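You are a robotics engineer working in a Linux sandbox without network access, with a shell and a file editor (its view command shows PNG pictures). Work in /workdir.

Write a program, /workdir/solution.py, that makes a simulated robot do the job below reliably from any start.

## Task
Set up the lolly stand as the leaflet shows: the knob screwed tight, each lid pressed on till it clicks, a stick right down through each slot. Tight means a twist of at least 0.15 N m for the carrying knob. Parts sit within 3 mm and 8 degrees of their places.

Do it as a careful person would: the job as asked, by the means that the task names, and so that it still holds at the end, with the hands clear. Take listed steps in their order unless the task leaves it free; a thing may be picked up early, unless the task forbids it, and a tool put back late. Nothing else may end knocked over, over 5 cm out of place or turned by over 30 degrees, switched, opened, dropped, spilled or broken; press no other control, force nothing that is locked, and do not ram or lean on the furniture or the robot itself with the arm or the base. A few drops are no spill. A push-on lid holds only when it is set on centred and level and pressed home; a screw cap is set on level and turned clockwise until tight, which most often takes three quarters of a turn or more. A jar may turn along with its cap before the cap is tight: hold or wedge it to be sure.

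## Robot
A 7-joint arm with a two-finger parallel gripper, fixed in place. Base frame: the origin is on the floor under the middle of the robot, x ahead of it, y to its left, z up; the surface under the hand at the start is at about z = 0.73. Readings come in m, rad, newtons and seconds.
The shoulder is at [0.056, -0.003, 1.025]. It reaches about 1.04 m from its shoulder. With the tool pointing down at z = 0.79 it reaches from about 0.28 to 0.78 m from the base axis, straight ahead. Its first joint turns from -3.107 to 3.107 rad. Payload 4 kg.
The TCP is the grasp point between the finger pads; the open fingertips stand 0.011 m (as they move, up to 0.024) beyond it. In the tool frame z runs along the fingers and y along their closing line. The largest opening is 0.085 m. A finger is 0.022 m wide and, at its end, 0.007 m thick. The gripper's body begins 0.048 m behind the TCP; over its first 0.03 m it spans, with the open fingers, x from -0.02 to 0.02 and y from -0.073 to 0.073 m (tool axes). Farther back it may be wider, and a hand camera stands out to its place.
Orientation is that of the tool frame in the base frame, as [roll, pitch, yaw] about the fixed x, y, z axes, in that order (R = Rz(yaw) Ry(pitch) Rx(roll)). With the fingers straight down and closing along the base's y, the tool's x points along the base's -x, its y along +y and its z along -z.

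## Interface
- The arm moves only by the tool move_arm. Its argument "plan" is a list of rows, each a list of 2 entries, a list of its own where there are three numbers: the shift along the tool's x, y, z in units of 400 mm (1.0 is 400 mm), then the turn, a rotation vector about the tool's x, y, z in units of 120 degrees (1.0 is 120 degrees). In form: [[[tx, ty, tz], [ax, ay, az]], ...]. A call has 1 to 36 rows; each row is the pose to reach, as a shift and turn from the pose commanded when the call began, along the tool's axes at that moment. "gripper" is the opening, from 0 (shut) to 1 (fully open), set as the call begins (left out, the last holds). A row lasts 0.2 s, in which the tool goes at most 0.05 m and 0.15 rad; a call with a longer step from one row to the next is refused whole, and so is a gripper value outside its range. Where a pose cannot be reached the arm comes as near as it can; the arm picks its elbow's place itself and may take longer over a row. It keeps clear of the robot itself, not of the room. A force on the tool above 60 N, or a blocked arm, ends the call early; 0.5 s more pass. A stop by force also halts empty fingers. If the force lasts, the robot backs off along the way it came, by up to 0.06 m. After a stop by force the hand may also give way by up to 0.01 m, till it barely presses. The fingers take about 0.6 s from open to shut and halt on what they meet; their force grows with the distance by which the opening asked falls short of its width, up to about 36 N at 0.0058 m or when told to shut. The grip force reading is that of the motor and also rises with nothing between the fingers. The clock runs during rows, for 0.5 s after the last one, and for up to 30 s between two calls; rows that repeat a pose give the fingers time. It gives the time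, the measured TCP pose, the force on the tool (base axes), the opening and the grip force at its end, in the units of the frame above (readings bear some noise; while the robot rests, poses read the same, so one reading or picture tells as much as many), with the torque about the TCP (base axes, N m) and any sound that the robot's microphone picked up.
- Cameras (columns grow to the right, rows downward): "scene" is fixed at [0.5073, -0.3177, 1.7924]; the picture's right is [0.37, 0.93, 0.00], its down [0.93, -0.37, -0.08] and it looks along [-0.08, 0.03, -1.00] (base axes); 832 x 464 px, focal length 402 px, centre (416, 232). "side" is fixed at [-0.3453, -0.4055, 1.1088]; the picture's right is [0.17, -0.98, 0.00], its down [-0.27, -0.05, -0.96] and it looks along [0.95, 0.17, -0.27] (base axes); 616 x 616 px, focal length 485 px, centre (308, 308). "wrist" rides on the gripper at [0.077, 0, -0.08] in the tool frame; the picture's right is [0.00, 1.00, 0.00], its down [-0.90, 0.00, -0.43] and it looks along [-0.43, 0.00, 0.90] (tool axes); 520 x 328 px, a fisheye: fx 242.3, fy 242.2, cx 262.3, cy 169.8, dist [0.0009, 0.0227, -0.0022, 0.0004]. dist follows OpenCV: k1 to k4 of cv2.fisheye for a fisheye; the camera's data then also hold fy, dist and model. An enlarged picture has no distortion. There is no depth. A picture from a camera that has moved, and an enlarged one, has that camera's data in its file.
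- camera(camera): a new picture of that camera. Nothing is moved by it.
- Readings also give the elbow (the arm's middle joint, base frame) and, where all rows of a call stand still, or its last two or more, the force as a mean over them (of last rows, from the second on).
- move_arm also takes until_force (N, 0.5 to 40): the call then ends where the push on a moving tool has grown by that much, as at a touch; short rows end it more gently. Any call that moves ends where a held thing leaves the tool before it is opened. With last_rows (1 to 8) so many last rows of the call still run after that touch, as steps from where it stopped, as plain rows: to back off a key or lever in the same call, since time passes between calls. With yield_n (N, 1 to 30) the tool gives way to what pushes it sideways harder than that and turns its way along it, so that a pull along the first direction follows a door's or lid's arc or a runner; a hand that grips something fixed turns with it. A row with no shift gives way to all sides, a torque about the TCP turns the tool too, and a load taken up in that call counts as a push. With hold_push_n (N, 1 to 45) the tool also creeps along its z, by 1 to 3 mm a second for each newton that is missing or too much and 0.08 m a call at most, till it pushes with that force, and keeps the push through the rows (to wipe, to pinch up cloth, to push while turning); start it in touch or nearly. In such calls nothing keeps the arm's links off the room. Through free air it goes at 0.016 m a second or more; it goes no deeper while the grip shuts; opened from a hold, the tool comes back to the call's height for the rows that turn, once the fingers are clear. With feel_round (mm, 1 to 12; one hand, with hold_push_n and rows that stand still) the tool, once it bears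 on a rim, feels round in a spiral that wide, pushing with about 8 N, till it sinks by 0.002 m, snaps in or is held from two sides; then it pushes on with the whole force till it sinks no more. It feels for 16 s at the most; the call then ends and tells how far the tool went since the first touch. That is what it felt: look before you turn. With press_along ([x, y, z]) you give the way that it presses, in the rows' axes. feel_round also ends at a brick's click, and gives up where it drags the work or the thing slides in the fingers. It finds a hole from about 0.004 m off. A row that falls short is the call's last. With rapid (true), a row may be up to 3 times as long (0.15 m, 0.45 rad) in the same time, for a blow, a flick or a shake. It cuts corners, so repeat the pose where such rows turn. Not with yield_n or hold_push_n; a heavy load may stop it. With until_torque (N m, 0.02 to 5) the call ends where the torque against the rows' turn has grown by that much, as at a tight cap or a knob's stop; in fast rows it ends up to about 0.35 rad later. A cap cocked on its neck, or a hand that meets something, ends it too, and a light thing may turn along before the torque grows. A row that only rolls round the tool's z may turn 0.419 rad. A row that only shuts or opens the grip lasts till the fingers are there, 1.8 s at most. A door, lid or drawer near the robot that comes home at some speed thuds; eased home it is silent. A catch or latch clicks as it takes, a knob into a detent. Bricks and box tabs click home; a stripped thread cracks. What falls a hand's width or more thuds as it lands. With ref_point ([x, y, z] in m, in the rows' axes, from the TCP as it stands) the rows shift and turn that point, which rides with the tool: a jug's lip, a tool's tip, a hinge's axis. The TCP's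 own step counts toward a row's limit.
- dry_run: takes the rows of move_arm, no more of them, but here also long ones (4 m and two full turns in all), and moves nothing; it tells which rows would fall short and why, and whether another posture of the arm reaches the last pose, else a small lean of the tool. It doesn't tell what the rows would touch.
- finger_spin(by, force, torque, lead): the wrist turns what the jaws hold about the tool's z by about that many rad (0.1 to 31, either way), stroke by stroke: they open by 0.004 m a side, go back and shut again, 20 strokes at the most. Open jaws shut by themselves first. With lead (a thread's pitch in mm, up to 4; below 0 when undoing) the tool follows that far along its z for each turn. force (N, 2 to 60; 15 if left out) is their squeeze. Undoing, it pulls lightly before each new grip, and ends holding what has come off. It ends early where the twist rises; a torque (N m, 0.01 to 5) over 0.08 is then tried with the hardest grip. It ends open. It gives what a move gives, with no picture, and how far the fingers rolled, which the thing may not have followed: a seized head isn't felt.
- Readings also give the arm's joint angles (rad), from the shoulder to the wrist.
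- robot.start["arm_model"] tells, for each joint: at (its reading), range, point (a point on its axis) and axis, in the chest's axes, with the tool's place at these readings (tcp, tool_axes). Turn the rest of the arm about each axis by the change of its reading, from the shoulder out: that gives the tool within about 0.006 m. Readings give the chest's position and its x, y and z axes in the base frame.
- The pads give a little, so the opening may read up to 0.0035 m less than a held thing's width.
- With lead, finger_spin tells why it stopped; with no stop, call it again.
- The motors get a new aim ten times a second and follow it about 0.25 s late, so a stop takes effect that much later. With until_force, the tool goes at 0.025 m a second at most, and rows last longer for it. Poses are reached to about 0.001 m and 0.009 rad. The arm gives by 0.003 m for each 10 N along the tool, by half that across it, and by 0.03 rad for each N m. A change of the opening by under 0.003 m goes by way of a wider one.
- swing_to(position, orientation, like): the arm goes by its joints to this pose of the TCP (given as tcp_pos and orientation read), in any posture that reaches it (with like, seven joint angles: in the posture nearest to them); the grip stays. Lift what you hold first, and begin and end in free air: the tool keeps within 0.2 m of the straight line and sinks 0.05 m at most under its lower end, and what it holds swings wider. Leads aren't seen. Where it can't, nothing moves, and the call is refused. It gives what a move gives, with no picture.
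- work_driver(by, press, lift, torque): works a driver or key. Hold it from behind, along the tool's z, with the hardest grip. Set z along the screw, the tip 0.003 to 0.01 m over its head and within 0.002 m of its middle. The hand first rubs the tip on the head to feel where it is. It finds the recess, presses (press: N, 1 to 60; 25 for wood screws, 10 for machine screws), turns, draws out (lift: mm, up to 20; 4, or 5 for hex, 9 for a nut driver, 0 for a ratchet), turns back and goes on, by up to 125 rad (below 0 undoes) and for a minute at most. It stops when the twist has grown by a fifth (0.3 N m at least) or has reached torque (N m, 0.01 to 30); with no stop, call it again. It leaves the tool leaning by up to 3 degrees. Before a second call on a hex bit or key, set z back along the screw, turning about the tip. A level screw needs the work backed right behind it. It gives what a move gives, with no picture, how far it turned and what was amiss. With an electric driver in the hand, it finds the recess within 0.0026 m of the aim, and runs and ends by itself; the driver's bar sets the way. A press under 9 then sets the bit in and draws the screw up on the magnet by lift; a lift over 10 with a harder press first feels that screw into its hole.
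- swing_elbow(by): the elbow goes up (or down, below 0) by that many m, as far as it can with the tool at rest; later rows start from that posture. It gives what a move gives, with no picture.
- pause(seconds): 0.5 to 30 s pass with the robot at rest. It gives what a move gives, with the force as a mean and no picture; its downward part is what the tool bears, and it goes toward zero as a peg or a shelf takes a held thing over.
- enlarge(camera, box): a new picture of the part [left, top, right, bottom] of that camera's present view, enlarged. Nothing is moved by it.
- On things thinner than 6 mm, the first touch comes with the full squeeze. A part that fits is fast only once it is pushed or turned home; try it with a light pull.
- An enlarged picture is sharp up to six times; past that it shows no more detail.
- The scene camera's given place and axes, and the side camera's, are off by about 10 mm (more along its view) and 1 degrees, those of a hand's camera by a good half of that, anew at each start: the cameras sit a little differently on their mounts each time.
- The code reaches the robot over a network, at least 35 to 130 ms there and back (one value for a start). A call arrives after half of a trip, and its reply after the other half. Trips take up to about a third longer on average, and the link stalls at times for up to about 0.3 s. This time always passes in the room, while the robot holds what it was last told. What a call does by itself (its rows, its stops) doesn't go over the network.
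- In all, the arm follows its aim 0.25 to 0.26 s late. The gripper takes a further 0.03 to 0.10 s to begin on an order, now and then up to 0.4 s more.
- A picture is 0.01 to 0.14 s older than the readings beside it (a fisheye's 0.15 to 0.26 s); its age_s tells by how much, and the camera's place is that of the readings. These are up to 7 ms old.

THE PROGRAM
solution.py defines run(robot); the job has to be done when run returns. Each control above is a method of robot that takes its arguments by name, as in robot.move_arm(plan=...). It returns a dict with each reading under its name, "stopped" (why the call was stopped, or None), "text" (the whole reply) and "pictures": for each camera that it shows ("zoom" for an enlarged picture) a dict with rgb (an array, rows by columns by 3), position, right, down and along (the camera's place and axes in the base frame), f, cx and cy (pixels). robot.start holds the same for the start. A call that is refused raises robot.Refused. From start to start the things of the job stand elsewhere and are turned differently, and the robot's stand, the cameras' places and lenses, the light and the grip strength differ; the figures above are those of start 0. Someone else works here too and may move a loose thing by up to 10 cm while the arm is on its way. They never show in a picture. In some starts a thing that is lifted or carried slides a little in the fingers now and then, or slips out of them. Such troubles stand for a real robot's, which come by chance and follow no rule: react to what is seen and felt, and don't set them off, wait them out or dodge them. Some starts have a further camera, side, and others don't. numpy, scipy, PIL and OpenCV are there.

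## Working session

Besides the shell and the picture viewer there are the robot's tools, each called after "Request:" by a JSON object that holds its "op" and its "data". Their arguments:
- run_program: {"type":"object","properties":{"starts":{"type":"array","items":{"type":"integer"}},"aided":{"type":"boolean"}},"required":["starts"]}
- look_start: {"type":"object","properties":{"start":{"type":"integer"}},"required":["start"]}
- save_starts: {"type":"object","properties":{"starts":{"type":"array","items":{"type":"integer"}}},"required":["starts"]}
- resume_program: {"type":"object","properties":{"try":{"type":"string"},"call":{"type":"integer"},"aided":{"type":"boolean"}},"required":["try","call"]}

Start 0 reads:
time: 0.0
tcp_pos: [0.2821, -0.3099, 1.1015]
orientation: [3.141, 0.0, -3.141]
ft_force: [0.9, 0.0, -0.5]
moment: [0.04, 0.06, -0.01]
width: 0.085
grasp_force: 0.0
joint angles: [-0.955, 0.162, -0.003, 1.501, 0.0, 1.478, -2.19]
elbow: [0.0947, -0.0621, 1.4391]
chest position: [-0.0, -0.0001, 1.0249]
chest axes: [[1.0, -0.0002, 0.0], [0.0002, 1.0, 0.0], [0.0, 0.0, 1.0]]
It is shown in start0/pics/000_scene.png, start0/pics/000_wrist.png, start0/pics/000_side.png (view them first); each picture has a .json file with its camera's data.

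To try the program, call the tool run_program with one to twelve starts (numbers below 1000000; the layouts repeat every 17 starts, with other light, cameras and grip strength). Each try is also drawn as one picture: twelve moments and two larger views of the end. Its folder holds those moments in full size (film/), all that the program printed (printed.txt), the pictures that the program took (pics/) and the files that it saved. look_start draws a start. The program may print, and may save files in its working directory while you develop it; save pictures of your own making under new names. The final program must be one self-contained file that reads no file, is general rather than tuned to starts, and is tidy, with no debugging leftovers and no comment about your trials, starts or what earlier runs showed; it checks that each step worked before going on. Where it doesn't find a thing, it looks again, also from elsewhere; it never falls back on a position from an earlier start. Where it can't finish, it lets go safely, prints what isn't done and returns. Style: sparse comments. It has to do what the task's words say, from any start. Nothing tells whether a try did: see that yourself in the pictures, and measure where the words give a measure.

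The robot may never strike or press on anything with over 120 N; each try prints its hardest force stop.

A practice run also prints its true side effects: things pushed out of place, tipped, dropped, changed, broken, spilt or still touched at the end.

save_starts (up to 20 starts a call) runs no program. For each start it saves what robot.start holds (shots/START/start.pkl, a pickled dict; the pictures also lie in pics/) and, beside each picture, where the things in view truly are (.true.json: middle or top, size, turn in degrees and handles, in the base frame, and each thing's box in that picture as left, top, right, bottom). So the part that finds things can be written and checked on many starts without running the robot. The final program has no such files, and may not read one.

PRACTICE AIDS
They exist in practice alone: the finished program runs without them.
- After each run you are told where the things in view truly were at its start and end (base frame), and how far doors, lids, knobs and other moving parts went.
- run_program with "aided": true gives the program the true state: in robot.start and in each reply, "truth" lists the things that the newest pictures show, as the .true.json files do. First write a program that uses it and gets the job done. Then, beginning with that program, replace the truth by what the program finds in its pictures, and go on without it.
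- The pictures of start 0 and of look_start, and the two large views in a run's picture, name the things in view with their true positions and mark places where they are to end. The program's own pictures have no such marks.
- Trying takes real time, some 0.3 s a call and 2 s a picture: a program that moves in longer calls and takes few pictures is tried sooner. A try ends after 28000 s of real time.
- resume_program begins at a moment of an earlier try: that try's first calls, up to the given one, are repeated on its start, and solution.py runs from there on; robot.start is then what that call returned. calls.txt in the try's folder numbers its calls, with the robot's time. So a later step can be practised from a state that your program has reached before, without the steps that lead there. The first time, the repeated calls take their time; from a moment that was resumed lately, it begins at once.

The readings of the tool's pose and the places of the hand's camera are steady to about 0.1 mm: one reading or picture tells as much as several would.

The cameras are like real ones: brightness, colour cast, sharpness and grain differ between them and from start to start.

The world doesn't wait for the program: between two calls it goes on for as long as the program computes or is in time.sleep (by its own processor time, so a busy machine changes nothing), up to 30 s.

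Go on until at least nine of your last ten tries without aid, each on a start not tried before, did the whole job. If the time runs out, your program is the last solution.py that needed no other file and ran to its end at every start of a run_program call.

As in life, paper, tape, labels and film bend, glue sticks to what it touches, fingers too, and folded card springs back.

```bash
cd /workdir; ls -laR . | head -50; cat start0/pics/*.json; nproc; python3 -V; python3 -c "import cv2, scipy, numpy; print(cv2.__version__, scipy.__version__, numpy.__version__)"
```

```text
.:
total 16
drwxr-xr-x  4 agent agent 4096 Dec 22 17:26 .
drwxr-xr-x 22 root  root  4096 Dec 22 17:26 ..
drwxr-xr-x  2 agent agent 4096 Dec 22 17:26 pics
drwxr-xr-x  3 agent agent 4096 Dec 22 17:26 start0

./pics:
total 8
drwxr-xr-x 2 agent agent 4096 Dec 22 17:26 .
drwxr-xr-x 4 agent agent 4096 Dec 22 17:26 ..

./start0:
total 12
drwxr-xr-x 3 agent agent 4096 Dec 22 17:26 .
drwxr-xr-x 4 agent agent 4096 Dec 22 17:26 ..
drwxr-xr-x 2 agent agent 4096 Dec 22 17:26 pics

./start0/pics:
total 1196
drwxr-xr-x 2 agent agent   4096 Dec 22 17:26 .
drwxr-xr-x 3 agent agent   4096 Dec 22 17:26 ..
-rw-r--r-- 1 agent agent    198 Jan  1  1970 000_scene.json
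-rw-r--r-- 1 agent agent 511084 Jan  1  1970 000_scene.png
-rw-r--r-- 1 agent agent    199 Jan  1  1970 000_side.json
-rw-r--r-- 1 agent agent 444973 Jan  1  1970 000_side.png
-rw-r--r-- 1 agent agent    269 Jan  1  1970 000_wrist.json
-rw-r--r-- 1 agent agent 245636 Jan  1  1970 000_wrist.png
{"position": [0.5073, -0.3177, 1.7924], "right": [0.3673, 0.9301, 0.0], "down": [0.9269, -0.3661, -0.0824], "along": [-0.0766, 0.0303, -0.9966], "f": 401.7, "cx": 416.0, "cy": 232.0, "age_s": 0.029}{"position": [-0.3453, -0.4055, 1.1088], "right": [0.1749, -0.9846, 0.0], "down": [-0.2659, -0.0472, -0.9628], "along": [0.948, 0.1684, -0.2701], "f": 484.7, "cx": 308.0, "cy": 308.0, "age_s": 0.046}{"position": [0.2053, -0.3094, 1.1817], "right": [0.0, 1.0, 0.0006], "down": [0.9022, -0.0002, 0.4314], "along": [0.4314, 0.0005, -0.9022], "f": 242.3, "cx": 262.3, "cy": 169.8, "fy": 242.2, "dist": [0.0009, 0.0227, -0.0022, 0.0004], "model": "fisheye", "age_s": 0.205}2
Python 3.13.15
4.12.0 1.16.1 2.3.5
```

View /workdir/start0/pics/000_scene.png

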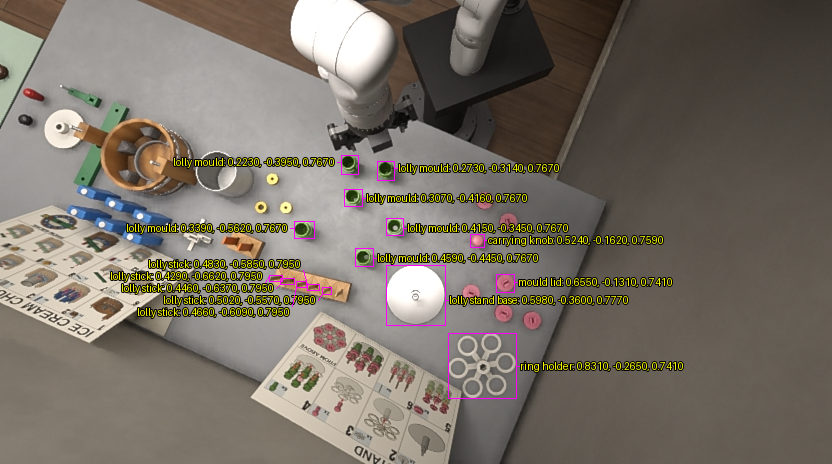

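View /workdir/start0/pics/000_wrist.png

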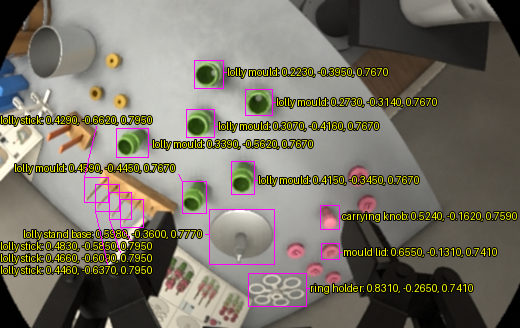

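View /workdir/start0/pics/000_side.png

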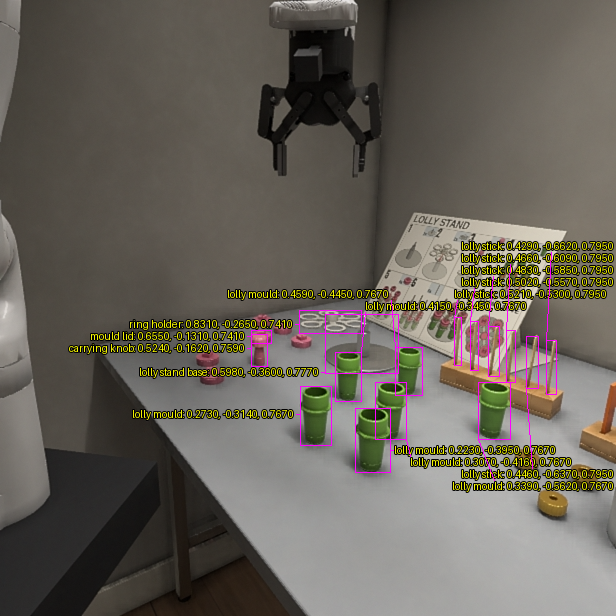

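Request:
{"op": "save_starts", "data": {"starts": [0,1,2,3,4,5,6,7,8,9,10,11,12,13,14,15,16]}}

```text
shots/0: start.pkl, pics/000_scene.true.json, pics/000_wrist.true.json, pics/000_side.true.json
shots/1: start.pkl, pics/000_scene.true.json, pics/000_wrist.true.json, pics/000_side.true.json
shots/2: start.pkl, pics/000_scene.true.json, pics/000_wrist.true.json, pics/000_side.true.json
shots/3: start.pkl, pics/000_scene.true.json, pics/000_wrist.true.json, pics/000_side.true.json
shots/4: start.pkl, pics/000_scene.true.json, pics/000_wrist.true.json, pics/000_side.true.json
shots/5: start.pkl, pics/000_scene.true.json, pics/000_wrist.true.json, pics/000_side.true.json
shots/6: start.pkl, pics/000_scene.true.json, pics/000_wrist.true.json, pics/000_side.true.json
shots/7: start.pkl, pics/000_scene.true.json, pics/000_wrist.true.json, pics/000_side.true.json
shots/8: start.pkl, pics/000_scene.true.json, pics/000_wrist.true.json, pics/000_side.true.json
shots/9: start.pkl, pics/000_scene.true.json, pics/000_wrist.true.json, pics/000_side.true.json
shots/10: start.pkl, pics/000_scene.true.json, pics/000_wrist.true.json, pics/000_side.true.json
shots/11: start.pkl, pics/000_scene.true.json, pics/000_wrist.true.json, pics/000_side.true.json
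shots/12: start.pkl, pics/000_scene.true.json, pics/000_wrist.true.json, pics/000_side.true.json
shots/13: start.pkl, pics/000_scene.true.json, pics/000_wrist.true.json, pics/000_side.true.json
shots/14: start.pkl, pics/000_scene.true.json, pics/000_wrist.true.json, pics/000_side.true.json
shots/15: start.pkl, pics/000_scene.true.json, pics/000_wrist.true.json, pics/000_side.true.json
shots/16: start.pkl, pics/000_scene.true.json, pics/000_wrist.true.json, pics/000_side.true.json
```

```bash
cd /workdir; ls shots shots/0 shots/0/pics; cat shots/0/pics/*scene.true.json; free -g
```

```text
shots:
0
1
10
11
12
13
14
15
16
2
3
4
5
6
7
8
9

shots/0:
pics
start.pkl

shots/0/pics:
000_scene.json
000_scene.png
000_scene.true.json
000_side.json
000_side.png
000_side.true.json
000_wrist.json
000_wrist.png
000_wrist.true.json
{"time_s": 0.0, "things": [{"name": "lolly stand base", "centre": [0.598, -0.36, 0.777], "size": [0.156, 0.156, 0.094], "yaw": -137.0, "tilt": 0, "foot_top_z": [0.73, 0.823], "box": [386, 265, 445, 325]}, {"name": "ring holder", "centre": [0.831, -0.265, 0.741], "size": [0.176, 0.159, 0.022], "yaw": -105.0, "tilt": 0, "foot_top_z": [0.73, 0.752], "box": [448, 333, 516, 398]}, {"name": "lolly mould", "centre": [0.415, -0.345, 0.767], "size": [0.044, 0.044, 0.075], "yaw": -107.0, "tilt": 0, "foot_top_z": [0.73, 0.805], "box": [386, 218, 403, 235]}, {"name": "lolly stick", "centre": [0.521, -0.53, 0.795], "size": [0.01, 0.002, 0.114], "yaw": -35.0, "tilt": 1, "foot_top_z": [0.738, 0.852]}, {"name": "lolly mould", "centre": [0.223, -0.395, 0.767], "size": [0.044, 0.044, 0.075], "yaw": 147.0, "tilt": 0, "foot_top_z": [0.73, 0.805], "box": [341, 155, 358, 174]}, {"name": "lolly stick", "centre": [0.502, -0.557, 0.795], "size": [0.01, 0.002, 0.114], "yaw": -35.0,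 "tilt": 1, "foot_top_z": [0.738, 0.852], "box": [322, 287, 331, 294]}, {"name": "lolly mould", "centre": [0.273, -0.314, 0.767], "size": [0.044, 0.044, 0.075], "yaw": -64.0, "tilt": 0, "foot_top_z": [0.73, 0.805], "box": [377, 161, 394, 180]}, {"name": "lolly stick", "centre": [0.483, -0.585, 0.795], "size": [0.01, 0.002, 0.114], "yaw": -35.0, "tilt": 1, "foot_top_z": [0.738, 0.852], "box": [307, 284, 319, 290]}, {"name": "lolly mould", "centre": [0.459, -0.445, 0.767], "size": [0.044, 0.044, 0.075], "yaw": 38.0, "tilt": 0, "foot_top_z": [0.73, 0.805], "box": [355, 248, 373, 266]}, {"name": "lolly stick", "centre": [0.466, -0.609, 0.795], "size": [0.01, 0.002, 0.114], "yaw": -35.0, "tilt": 1, "foot_top_z": [0.738, 0.852], "box": [296, 281, 306, 287]}, {"name": "lolly mould", "centre": [0.307, -0.416, 0.767], "size": [0.044, 0.044, 0.075], "yaw": 17.0, "tilt": 0, "foot_top_z": [0.73, 0.805], "box": [344, 189, 362, 206]}, {"name": "lolly stick", "centre": [0.446, -0.637, 0.795], "size": [0.01, 0.002, 0.114], "yaw": -35.0, "tilt": 1, "foot_top_z": [0.738, 0.852], "box": [280, 278, 294, 284]}, {"name": "lolly mould", "centre": [0.339, -0.562, 0.767], "size": [0.044, 0.044, 0.075], "yaw": -49.0, "tilt": 0, "foot_top_z": [0.73, 0.805], "box": [294, 221, 314, 238]}, {"name": "lolly stick", "centre": [0.429, -0.662, 0.795], "size": [0.01, 0.002, 0.114], "yaw": -35.0, "tilt": 1, "foot_top_z": [0.738, 0.852], "box": [269, 275, 282, 281]}, {"name": "carrying knob", "centre": [0.524, -0.162, 0.759], "size": [0.032, 0.032, 0.058], "yaw": -2.0, "tilt": 0, "foot_top_z": [0.73, 0.788], "box": [470, 234, 484, 247]}, {"name": "mould lid", "centre": [0.655, -0.131, 0.741], "size": [0.044, 0.044, 0.022], "yaw": 100.0, "tilt": 0, "foot_top_z": [0.73, 0.752], "box": [496, 274, 514, 292]}]}               total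        used        free      shared  buff/cache   available
Mem:               3           0           3           0           0           3
Swap:              0           0           0
```

```bash
cd /workdir; cat > dump.py <<'E'
import pickle, json, glob
s=pickle.load(open('shots/0/start.pkl','rb'))
for k,v in s.items():
    if k=='pictures':
        for c,p in v.items(): print(c,{a:(b.shape if a=='rgb' else b) for a,b in p.items()})
    else: print(k,repr(v))
for i in range(17):
    s=pickle.load(open(f'shots/{i}/start.pkl','rb'))
    print('=====',i,s['tcp_pos'],s['orientation'],{c:(p['rgb'].shape,p['position'],p['f']) for c,p in s['pictures'].items()}, s.get('chest_position'))
    seen={}
    for f in glob.glob(f'shots/{i}/pics/*.true.json'):
        for t in json.load(open(f))['things']:
            seen[(t['name'],tuple(t['centre']))]=t
    for k in sorted(seen):
        t=seen[k]; print('  ',t['name'],t['centre'],t['size'],t['yaw'],t['tilt'],{a:b for a,b in t.items() if a not in('name','centre','size','yaw','tilt','box','foot_top_z')})
E
python3 dump.py | head -130
```

```text
stopped None
text 'time: 0.0\ntcp_pos: [0.2821, -0.3099, 1.1015]\norientation: [3.141, 0.0, -3.141]\nft_force: [0.9, 0.0, -0.5]\nmoment: [0.04, 0.06, -0.01]\nwidth: 0.085\ngrasp_force: 0.0\njoint angles: [-0.955, 0.162, -0.003, 1.501, 0.0, 1.478, -2.19]\nelbow: [0.0947, -0.0621, 1.4391]\nchest position: [-0.0, -0.0001, 1.0249]\nchest axes: [[1.0, -0.0002, 0.0], [0.0002, 1.0, 0.0], [0.0, 0.0, 1.0]]'
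time 0.0
tcp_pos [0.2821, -0.3099, 1.1015]
orientation [3.141, 0.0, -3.141]
ft_force [0.9, 0.0, -0.5]
moment [0.04, 0.06, -0.01]
width 0.085
grasp_force 0.0
joint angles [-0.955, 0.162, -0.003, 1.501, 0.0, 1.478, -2.19]
elbow [0.0947, -0.0621, 1.4391]
chest position [-0.0, -0.0001, 1.0249]
chest axes [[1.0, -0.0002, 0.0], [0.0002, 1.0, 0.0], [0.0, 0.0, 1.0]]
scene {'position': array([ 0.5073, -0.3177,  1.7924]), 'right': array([0.3673, 0.9301, 0.    ]), 'down': array([ 0.9269, -0.3661, -0.0824]), 'along': array([-0.0766,  0.0303, -0.9966]), 'f': 401.7, 'cx': 416.0, 'cy': 232.0, 'age_s': 0.029, 'rgb': (464, 832, 3)}
wrist {'position': array([ 0.2053, -0.3094,  1.1817]), 'right': array([0.e+00, 1.e+00, 6.e-04]), 'down': array([ 9.022e-01, -2.000e-04,  4.314e-01]), 'along': array([ 4.314e-01,  5.000e-04, -9.022e-01]), 'f': 242.3, 'cx': 262.3, 'cy': 169.8, 'fy': 242.2, 'dist': array([ 0.0009,  0.0227, -0.0022,  0.0004]), 'model': 'fisheye', 'age_s': 0.205, 'rgb': (328, 520, 3)}
side {'position': array([-0.3453, -0.4055,  1.1088]), 'right': array([ 0.1749, -0.9846,  0.    ]), 'down': array([-0.2659, -0.0472, -0.9628]), 'along': array([ 0.948 ,  0.1684, -0.2701]), 'f': 484.7, 'cx': 308.0, 'cy': 308.0, 'age_s': 0.046, 'rgb': (616, 616, 3)}
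arm_model {'at': [-0.95539, 0.16319, -0.00401, 1.50029, 0.00052, 1.47812, -2.19039], 'range': [[-3.05433, 3.05433], [-2.19911, 2.19911], [-3.05433, 3.05433], [0.03491, 2.53073], [-3.05433, 3.05433], [-2.04204, 2.04204], [-3.05433, 3.05433]], 'point': [[0.06, 0.0, -0.1284], [0.0556, -0.0031, 0.0], [0.0701, -0.0347, 0.2076], [0.095, -0.0589, 0.4152], [0.2207, -0.2242, 0.3959], [0.2821, -0.3099, 0.3861], [0.2822, -0.3098, 0.2186]], 'axis': [[0.0, 0.0, 1.0], [0.8166, 0.5772, 0.0], [-0.0937, 0.1326, -0.9867], [0.8143, 0.5805, 0.0007], [-0.578, 0.8108, 0.0925], [0.8143, 0.5805, 0.0001], [0.0, 0.0, 1.0]], 'slides': [False, False, False, False, False, False, False], 'tcp': [0.2822, -0.3098, 0.0766], 'tool_axes': [[-1.0, 0.0003, 0.0], [0.0003, 1.0, 0.0], [0.0, 0.0, -1.0]]}
===== 0 [0.2821, -0.3099, 1.1015] [3.141, 0.0, -3.141] {'scene': ((464, 832, 3), array([ 0.5073, -0.3177,  1.7924]), 401.7), 'wrist': ((328, 520, 3), array([ 0.2053, -0.3094,  1.1817]), 242.3), 'side': ((616, 616, 3), array([-0.3453, -0.4055,  1.1088]), 484.7)} None
   carrying knob [0.524, -0.162, 0.759] [0.032, 0.032, 0.058] -2.0 0 {}
   lolly mould [0.223, -0.395, 0.767] [0.044, 0.044, 0.075] 147.0 0 {}
   lolly mould [0.273, -0.314, 0.767] [0.044, 0.044, 0.075] -64.0 0 {}
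   lolly mould [0.307, -0.416, 0.767] [0.044, 0.044, 0.075] 17.0 0 {}
   lolly mould [0.339, -0.562, 0.767] [0.044, 0.044, 0.075] -49.0 0 {}
   lolly mould [0.415, -0.345, 0.767] [0.044, 0.044, 0.075] -107.0 0 {}
   lolly mould [0.459, -0.445, 0.767] [0.044, 0.044, 0.075] 38.0 0 {}
   lolly stand base [0.598, -0.36, 0.777] [0.156, 0.156, 0.094] -137.0 0 {}
   lolly stick [0.429, -0.662, 0.795] [0.01, 0.002, 0.114] -35.0 1 {}
   lolly stick [0.446, -0.637, 0.795] [0.01, 0.002, 0.114] -35.0 1 {}
   lolly stick [0.466, -0.609, 0.795] [0.01, 0.002, 0.114] -35.0 1 {}
   lolly stick [0.483, -0.585, 0.795] [0.01, 0.002, 0.114] -35.0 1 {}
   lolly stick [0.502, -0.557, 0.795] [0.01, 0.002, 0.114] -35.0 1 {}
   lolly stick [0.521, -0.53, 0.795] [0.01, 0.002, 0.114] -35.0 1 {}
   mould lid [0.655, -0.131, 0.741] [0.044, 0.044, 0.022] 100.0 0 {}
   ring holder [0.831, -0.265, 0.741] [0.176, 0.159, 0.022] -105.0 0 {}
===== 1 [0.4357, 0.1467, 1.0303] [-3.142, 0.0, 3.142] {'scene': ((464, 832, 3), array([ 0.3205, -0.2569,  1.8333]), 637.4), 'wrist': ((328, 520, 3), array([0.3592, 0.1465, 1.1106]), 242.3), 'side': ((616, 616, 3), array([ 0.1498, -0.8539,  1.2133]), 683.8)} None
   carrying knob [0.381, -0.053, 0.759] [0.032, 0.032, 0.058] -146.0 0 {}
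   lolly mould [0.451, -0.222, 0.767] [0.044, 0.044, 0.075] -119.0 0 {}
   lolly mould [0.502, -0.144, 0.767] [0.044, 0.044, 0.075] -165.0 0 {}
   lolly mould [0.587, -0.196, 0.767] [0.044, 0.044, 0.075] 72.0 0 {}
   lolly mould [0.689, -0.349, 0.767] [0.044, 0.044, 0.075] -178.0 0 {}
   lolly mould [0.736, -0.025, 0.767] [0.044, 0.044, 0.075] 9.0 0 {}
   lolly mould [0.803, -0.304, 0.767] [0.044, 0.044, 0.075] -67.0 0 {}
   lolly stand base [0.615, 0.023, 0.777] [0.156, 0.156, 0.094] -90.0 0 {}
   lolly stick [0.712, -0.263, 0.795] [0.01, 0.002, 0.114] -5.0 1 {}
   lolly stick [0.715, -0.234, 0.795] [0.01, 0.002, 0.114] -5.0 1 {}
   lolly stick [0.718, -0.2, 0.795] [0.01, 0.002, 0.114] -5.0 1 {}
   lolly stick [0.721, -0.17, 0.795] [0.01, 0.002, 0.114] -5.0 1 {}
   lolly stick [0.724, -0.136, 0.795] [0.01, 0.002, 0.114] -5.0 1 {}
   lolly stick [0.727, -0.104, 0.795] [0.01, 0.002, 0.114] -5.0 1 {}
   mould lid [0.474, 0.273, 0.741] [0.044, 0.044, 0.022] 92.0 0 {}
   ring holder [0.725, 0.25, 0.741] [0.176, 0.159, 0.022] -60.0 0 {}
===== 2 [0.512, -0.1539, 1.02] [-3.141, 0.0, -3.14] {'scene': ((464, 832, 3), array([ 0.7306, -0.0826,  2.1205]), 624.6), 'wrist': ((328, 520, 3), array([ 0.4348, -0.1542,  1.1002]), 242.3), 'side': ((616, 616, 3), array([ 0.1012, -0.6969,  1.2493]), 532.3)} None
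   carrying knob [0.441, 0.054, 0.759] [0.032, 0.032, 0.058] -140.0 0 {}
   lolly mould [0.422, -0.09, 0.767] [0.044, 0.044, 0.075] 128.0 0 {}
   lolly mould [0.429, -0.349, 0.767] [0.044, 0.044, 0.075] -96.0 0 {}
   lolly mould [0.441, -0.274, 0.767] [0.044, 0.044, 0.075] 169.0 0 {}
   lolly mould [0.54, -0.215, 0.767] [0.044, 0.044, 0.075] -94.0 0 {}
   lolly mould [0.548, -0.149, 0.767] [0.044, 0.044, 0.075] 12.0 0 {}
   lolly mould [0.643, -0.171, 0.767] [0.044, 0.044, 0.075] -29.0 0 {}
   lolly stand base [0.637, -0.01, 0.777] [0.156, 0.156, 0.094] 176.0 0 {}
   lolly stick [0.727, -0.307, 0.795] [0.01, 0.002, 0.114] -5.0 1 {}
   lolly stick [0.729, -0.278, 0.795] [0.01, 0.002, 0.114] -5.0 1 {}
   lolly stick [0.733, -0.243, 0.795] [0.01, 0.002, 0.114] -5.0 1 {}
   lolly stick [0.735, -0.214, 0.795] [0.01, 0.002, 0.114] -5.0 1 {}
   lolly stick [0.739, -0.18, 0.795] [0.01, 0.002, 0.114] -5.0 1 {}
   lolly stick [0.742, -0.148, 0.795] [0.01, 0.002, 0.114] -5.0 1 {}
   mould lid [0.498, 0.294, 0.741] [0.044, 0.044, 0.022] 3.0 0 {}
   ring holder [0.732, 0.24, 0.741] [0.176, 0.159, 0.022] -54.0 0 {}
===== 3 [0.4517, 0.0858, 1.0717] [-3.141, 0.0, 3.141] {'scene': ((464, 832, 3), array([ 0.2402, -0.06  ,  1.8754]), 634.4), 'wrist': ((328, 520, 3), array([0.3748, 0.0852, 1.1523]), 242.3), 'side': ((616, 616, 3), array([-0.1426, -0.9547,  1.4669]), 652.0)} None
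   carrying knob [0.418, 0.095, 0.759] [0.032, 0.032, 0.058] -21.0 0 {}
   lolly mould [0.398, -0.125, 0.767] [0.044, 0.044, 0.075] 34.0 0 {}
   lolly mould [0.486, 0.137, 0.767] [0.044, 0.044, 0.075] -85.0 0 {}
   lolly mould [0.529, -0.055, 0.767] [0.044, 0.044, 0.075] 119.0 0 {}
   lolly mould [0.54, 0.025, 0.767] [0.044, 0.044, 0.075] -154.0 0 {}
   lolly mould [0.584, -0.153, 0.767] [0.044, 0.044, 0.075] -94.0 0 {}
   lolly mould [0.839, -0.227, 0.767] [0.044, 0.044, 0.075] -14.0 0 {}
   lolly stand base [0.671, 0.107, 0.777] [0.156, 0.156, 0.094] -87.0 0 {}
   lolly stick [0.723, -0.221, 0.795] [0.01, 0.002, 0.114] -1.0 1 {}
   lolly stick [0.723, -0.191, 0.795] [0.01, 0.002, 0.114] -1.0 1 {}
   lolly stick [0.724, -0.157, 0.795] [0.01, 0.002, 0.114] -1.0 1 {}
   lolly stick [0.724, -0.127, 0.795] [0.01, 0.002, 0.114] -1.0 1 {}
   lolly stick [0.724, -0.093, 0.795] [0.01, 0.002, 0.114] -1.0 1 {}
   lolly stick [0.725, -0.061, 0.795] [0.01, 0.002, 0.114] -1.0 1 {}
   mould lid [0.487, 0.442, 0.741] [0.044, 0.044, 0.022] -176.0 0 {}
   ring holder [0.735, 0.348, 0.741] [0.176, 0.159, 0.022] -60.0 0 {}
===== 4 [0.4425, 0.1252, 1.0823] [-3.141, 0.0, -3.141] {'scene': ((464, 832, 3), array([ 0.2801, -0.2396,  1.7938]), 589.7), 'wrist': ((328, 520, 3), array([0.3658, 0.1257, 1.1629]), 242.3), 'side': ((616, 616, 3), array([ 0.1017, -0.7773,  1.1673]), 521.8)} None
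   carrying knob [0.472, 0.073, 0.759] [0.032, 0.032, 0.058] -114.0 0 {}
   lolly mould [0.422, -0.062, 0.767] [0.044, 0.044, 0.075] -58.0 0 {}
   lolly mould [0.451, -0.198, 0.767] [0.044, 0.044, 0.075] 101.0 0 {}
   lolly mould [0.525, -0.286, 0.767] [0.044, 0.044, 0.075] -149.0 0 {}
   lolly mould [0.587, -0.176, 0.767] [0.044, 0.044, 0.075] 35.0 0 {}
   lolly mould [0.608, -0.313, 0.767] [0.044, 0.044, 0.075] 14.0 0 {}
   lolly mould [0.875, -0.272, 0.767] [0.044, 0.044, 0.075] 43.0 0 {}
   lolly stand base [0.639, 0.005, 0.777] [0.156, 0.156, 0.094] -109.0 0 {}
   lolly stick [0.725, -0.299, 0.795] [0.01, 0.002, 0.114] 0.0 1 {}
   lolly stick [0.725, -0.269, 0.795] [0.01, 0.002, 0.114] 0.0 1 {}
   lolly stick [0.725, -0.235, 0.795] [0.01, 0.002, 0.114] 0.0 1 {}
   lolly stick [0.725, -0.205, 0.795] [0.01, 0.002, 0.114] 0.0 1 {}
   lolly stick [0.725, -0.171, 0.795] [0.01, 0.002, 0.114] 0.0 1 {}
   lolly stick [0.725, -0.139, 0.795] [0.01, 0.002, 0.114] 0.0 1 {}
   mould lid [0.443, 0.314, 0.741] [0.044, 0.044, 0.022] 113.0 0 {}
   ring holder [0.725, 0.258, 0.741] [0.176, 0.159, 0.022] -60.0 0 {}
===== 5 [0.4316, 0.0832, 1.1027] [-3.141, 0.002, 3.142] {'scene': ((464, 832, 3), array([0.6204, 0.081 , 1.8822]), 476.4), 'wrist': ((328, 520, 3), array([0.354 , 0.0836, 1.1831]), 242.3), 'side': ((616, 616, 3), array([-0.1477, -0.6067,  1.2468]), 625.8)} None
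   carrying knob [0.401, 0.033, 0.759] [0.032, 0.032, 0.058] -171.0 0 {}
   lolly mould [0.388, -0.075, 0.767] [0.044, 0.044, 0.075] -165.0 0 {}
   lolly mould [0.407, -0.216, 0.767] [0.044, 0.044, 0.075] 11.0 0 {}
   lolly mould [0.469, 0.026, 0.767] [0.044, 0.044, 0.075] 171.0 0 {}
   lolly mould [0.521, -0.226, 0.767] [0.044, 0.044, 0.075] -104.0 0 {}
   lolly mould [0.582, -0.136, 0.767] [0.044, 0.044, 0.075] -55.0 0 {}
   lolly mould [0.844, -0.305, 0.767] [0.044, 0.044, 0.075] 105.0 0 {}
   lolly stand base [0.635, 0.009, 0.777] [0.156, 0.156, 0.094] -9.0 0 {}
   lolly stick [0.713, -0.201, 0.795] [0.01, 0.002, 0.114] 1.0 1 {}
   lolly stick [0.713, -0.169, 0.795] [0.01, 0.002, 0.114] 1.0 1 {}
   lolly stick [0.714, -0.235, 0.795] [0.01, 0.002, 0.114] 1.0 1 {}
   lolly stick [0.715, -0.299, 0.795] [0.01, 0.002, 0.114] 1.0 1 {}
   lolly stick [0.715, -0.265, 0.795] [0.01, 0.002, 0.114] 1.0 1 {}
   lolly stick [0.716, -0.329, 0.795] [0.01, 0.002, 0.114] 1.0 1 {}
   mould lid [0.321, 0.234, 0.741] [0.044, 0.044, 0.022] -159.0 0 {}
   ring holder [0.727, 0.246, 0.741] [0.176, 0.159, 0.022] -57.0 0 {}
===== 6 [0.262, 0.3839, 1.0782] [3.14, 0.0, 3.141] {'scene': ((464, 832, 3), array([0.3319, 0.3738, 1.8281]), 473.7), 'wrist': ((328, 520, 3), array([0.185 , 0.3841, 1.1586]), 242.3), 'side': ((616, 616, 3), array([ 0.334 , -0.5468,  1.2799]), 580.7)} None
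   carrying knob [0.372, 0.347, 0.759] [0.032, 0.032, 0.058] -175.0 0 {}
   lolly mould [0.364, 0.24, 0.767] [0.044, 0.044, 0.075] 130.0 0 {}
   lolly mould [0.442, 0.294, 0.767] [0.044, 0.044, 0.075] 36.0 0 {}
   lolly mould [0.55, 0.114, 0.767] [0.044, 0.044, 0.075] -121.0 0 {}
   lolly mould [0.628, -0.026, 0.767] [0.044, 0.044, 0.075] 92.0 0 {}
   lolly mould [0.648, 0.144, 0.767] [0.044, 0.044, 0.075] -57.0 0 {}
   lolly mould [0.805, -0.075, 0.767] [0.044, 0.044, 0.075] 87.0 0 {}
   lolly stand base [0.628, 0.327, 0.777] [0.156, 0.156, 0.094] -3.0 0 {}
   lolly stick [0.728, 0.021, 0.795] [0.01, 0.002, 0.114] -9.0 1 {}
   lolly stick [0.732, 0.051, 0.795] [0.01, 0.002, 0.114] -9.0 1 {}Traceback (most recent call last):
  File "/workdir/dump.py", line 9, in <module>
    print('=====',i,s['tcp_pos'],s['orientation'],{c:(p['rgb'].shape,p['position'],p['f']) for c,p in s['pictures'].items()}, s.get('chest_position'))
    ~~~~~^^^^^^^^^^^^^^^^^^^^^^^^^^^^^^^^^^^^^^^^^^^^^^^^^^^^^^^^^^^^^^^^^^^^^^^^^^^^^^^^^^^^^^^^^^^^^^^^^^^^^^^^^^^^^^^^^^^^^^^^^^^^^^^^^^^^^^^^^^^^^
BrokenPipeError: [Errno 32] Broken pipe
```

```bash
cd /workdir; cat > mont.py <<'E'
import pickle, numpy as np, cv2
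from PIL import Image
for g in range(3):
    ims=[]
    for i in range(6*g,min(17,6*g+6)):
        s=pickle.load(open(f'shots/{i}/start.pkl','rb'))
        im=s['pictures']['scene']['rgb'].copy()
        im=cv2.resize(im,(832,464))
        cv2.putText(im,str(i),(10,30),0,1,(255,255,0),2)
        ims.append(im)
    while len(ims)<6: ims.append(ims[0]*0)
    Image.fromarray(np.vstack([np.hstack(ims[j:j+2]) for j in (0,2,4)])).save(f'pics/m{g}.png')
E
python3 mont.py
```

```text
(no output)
```

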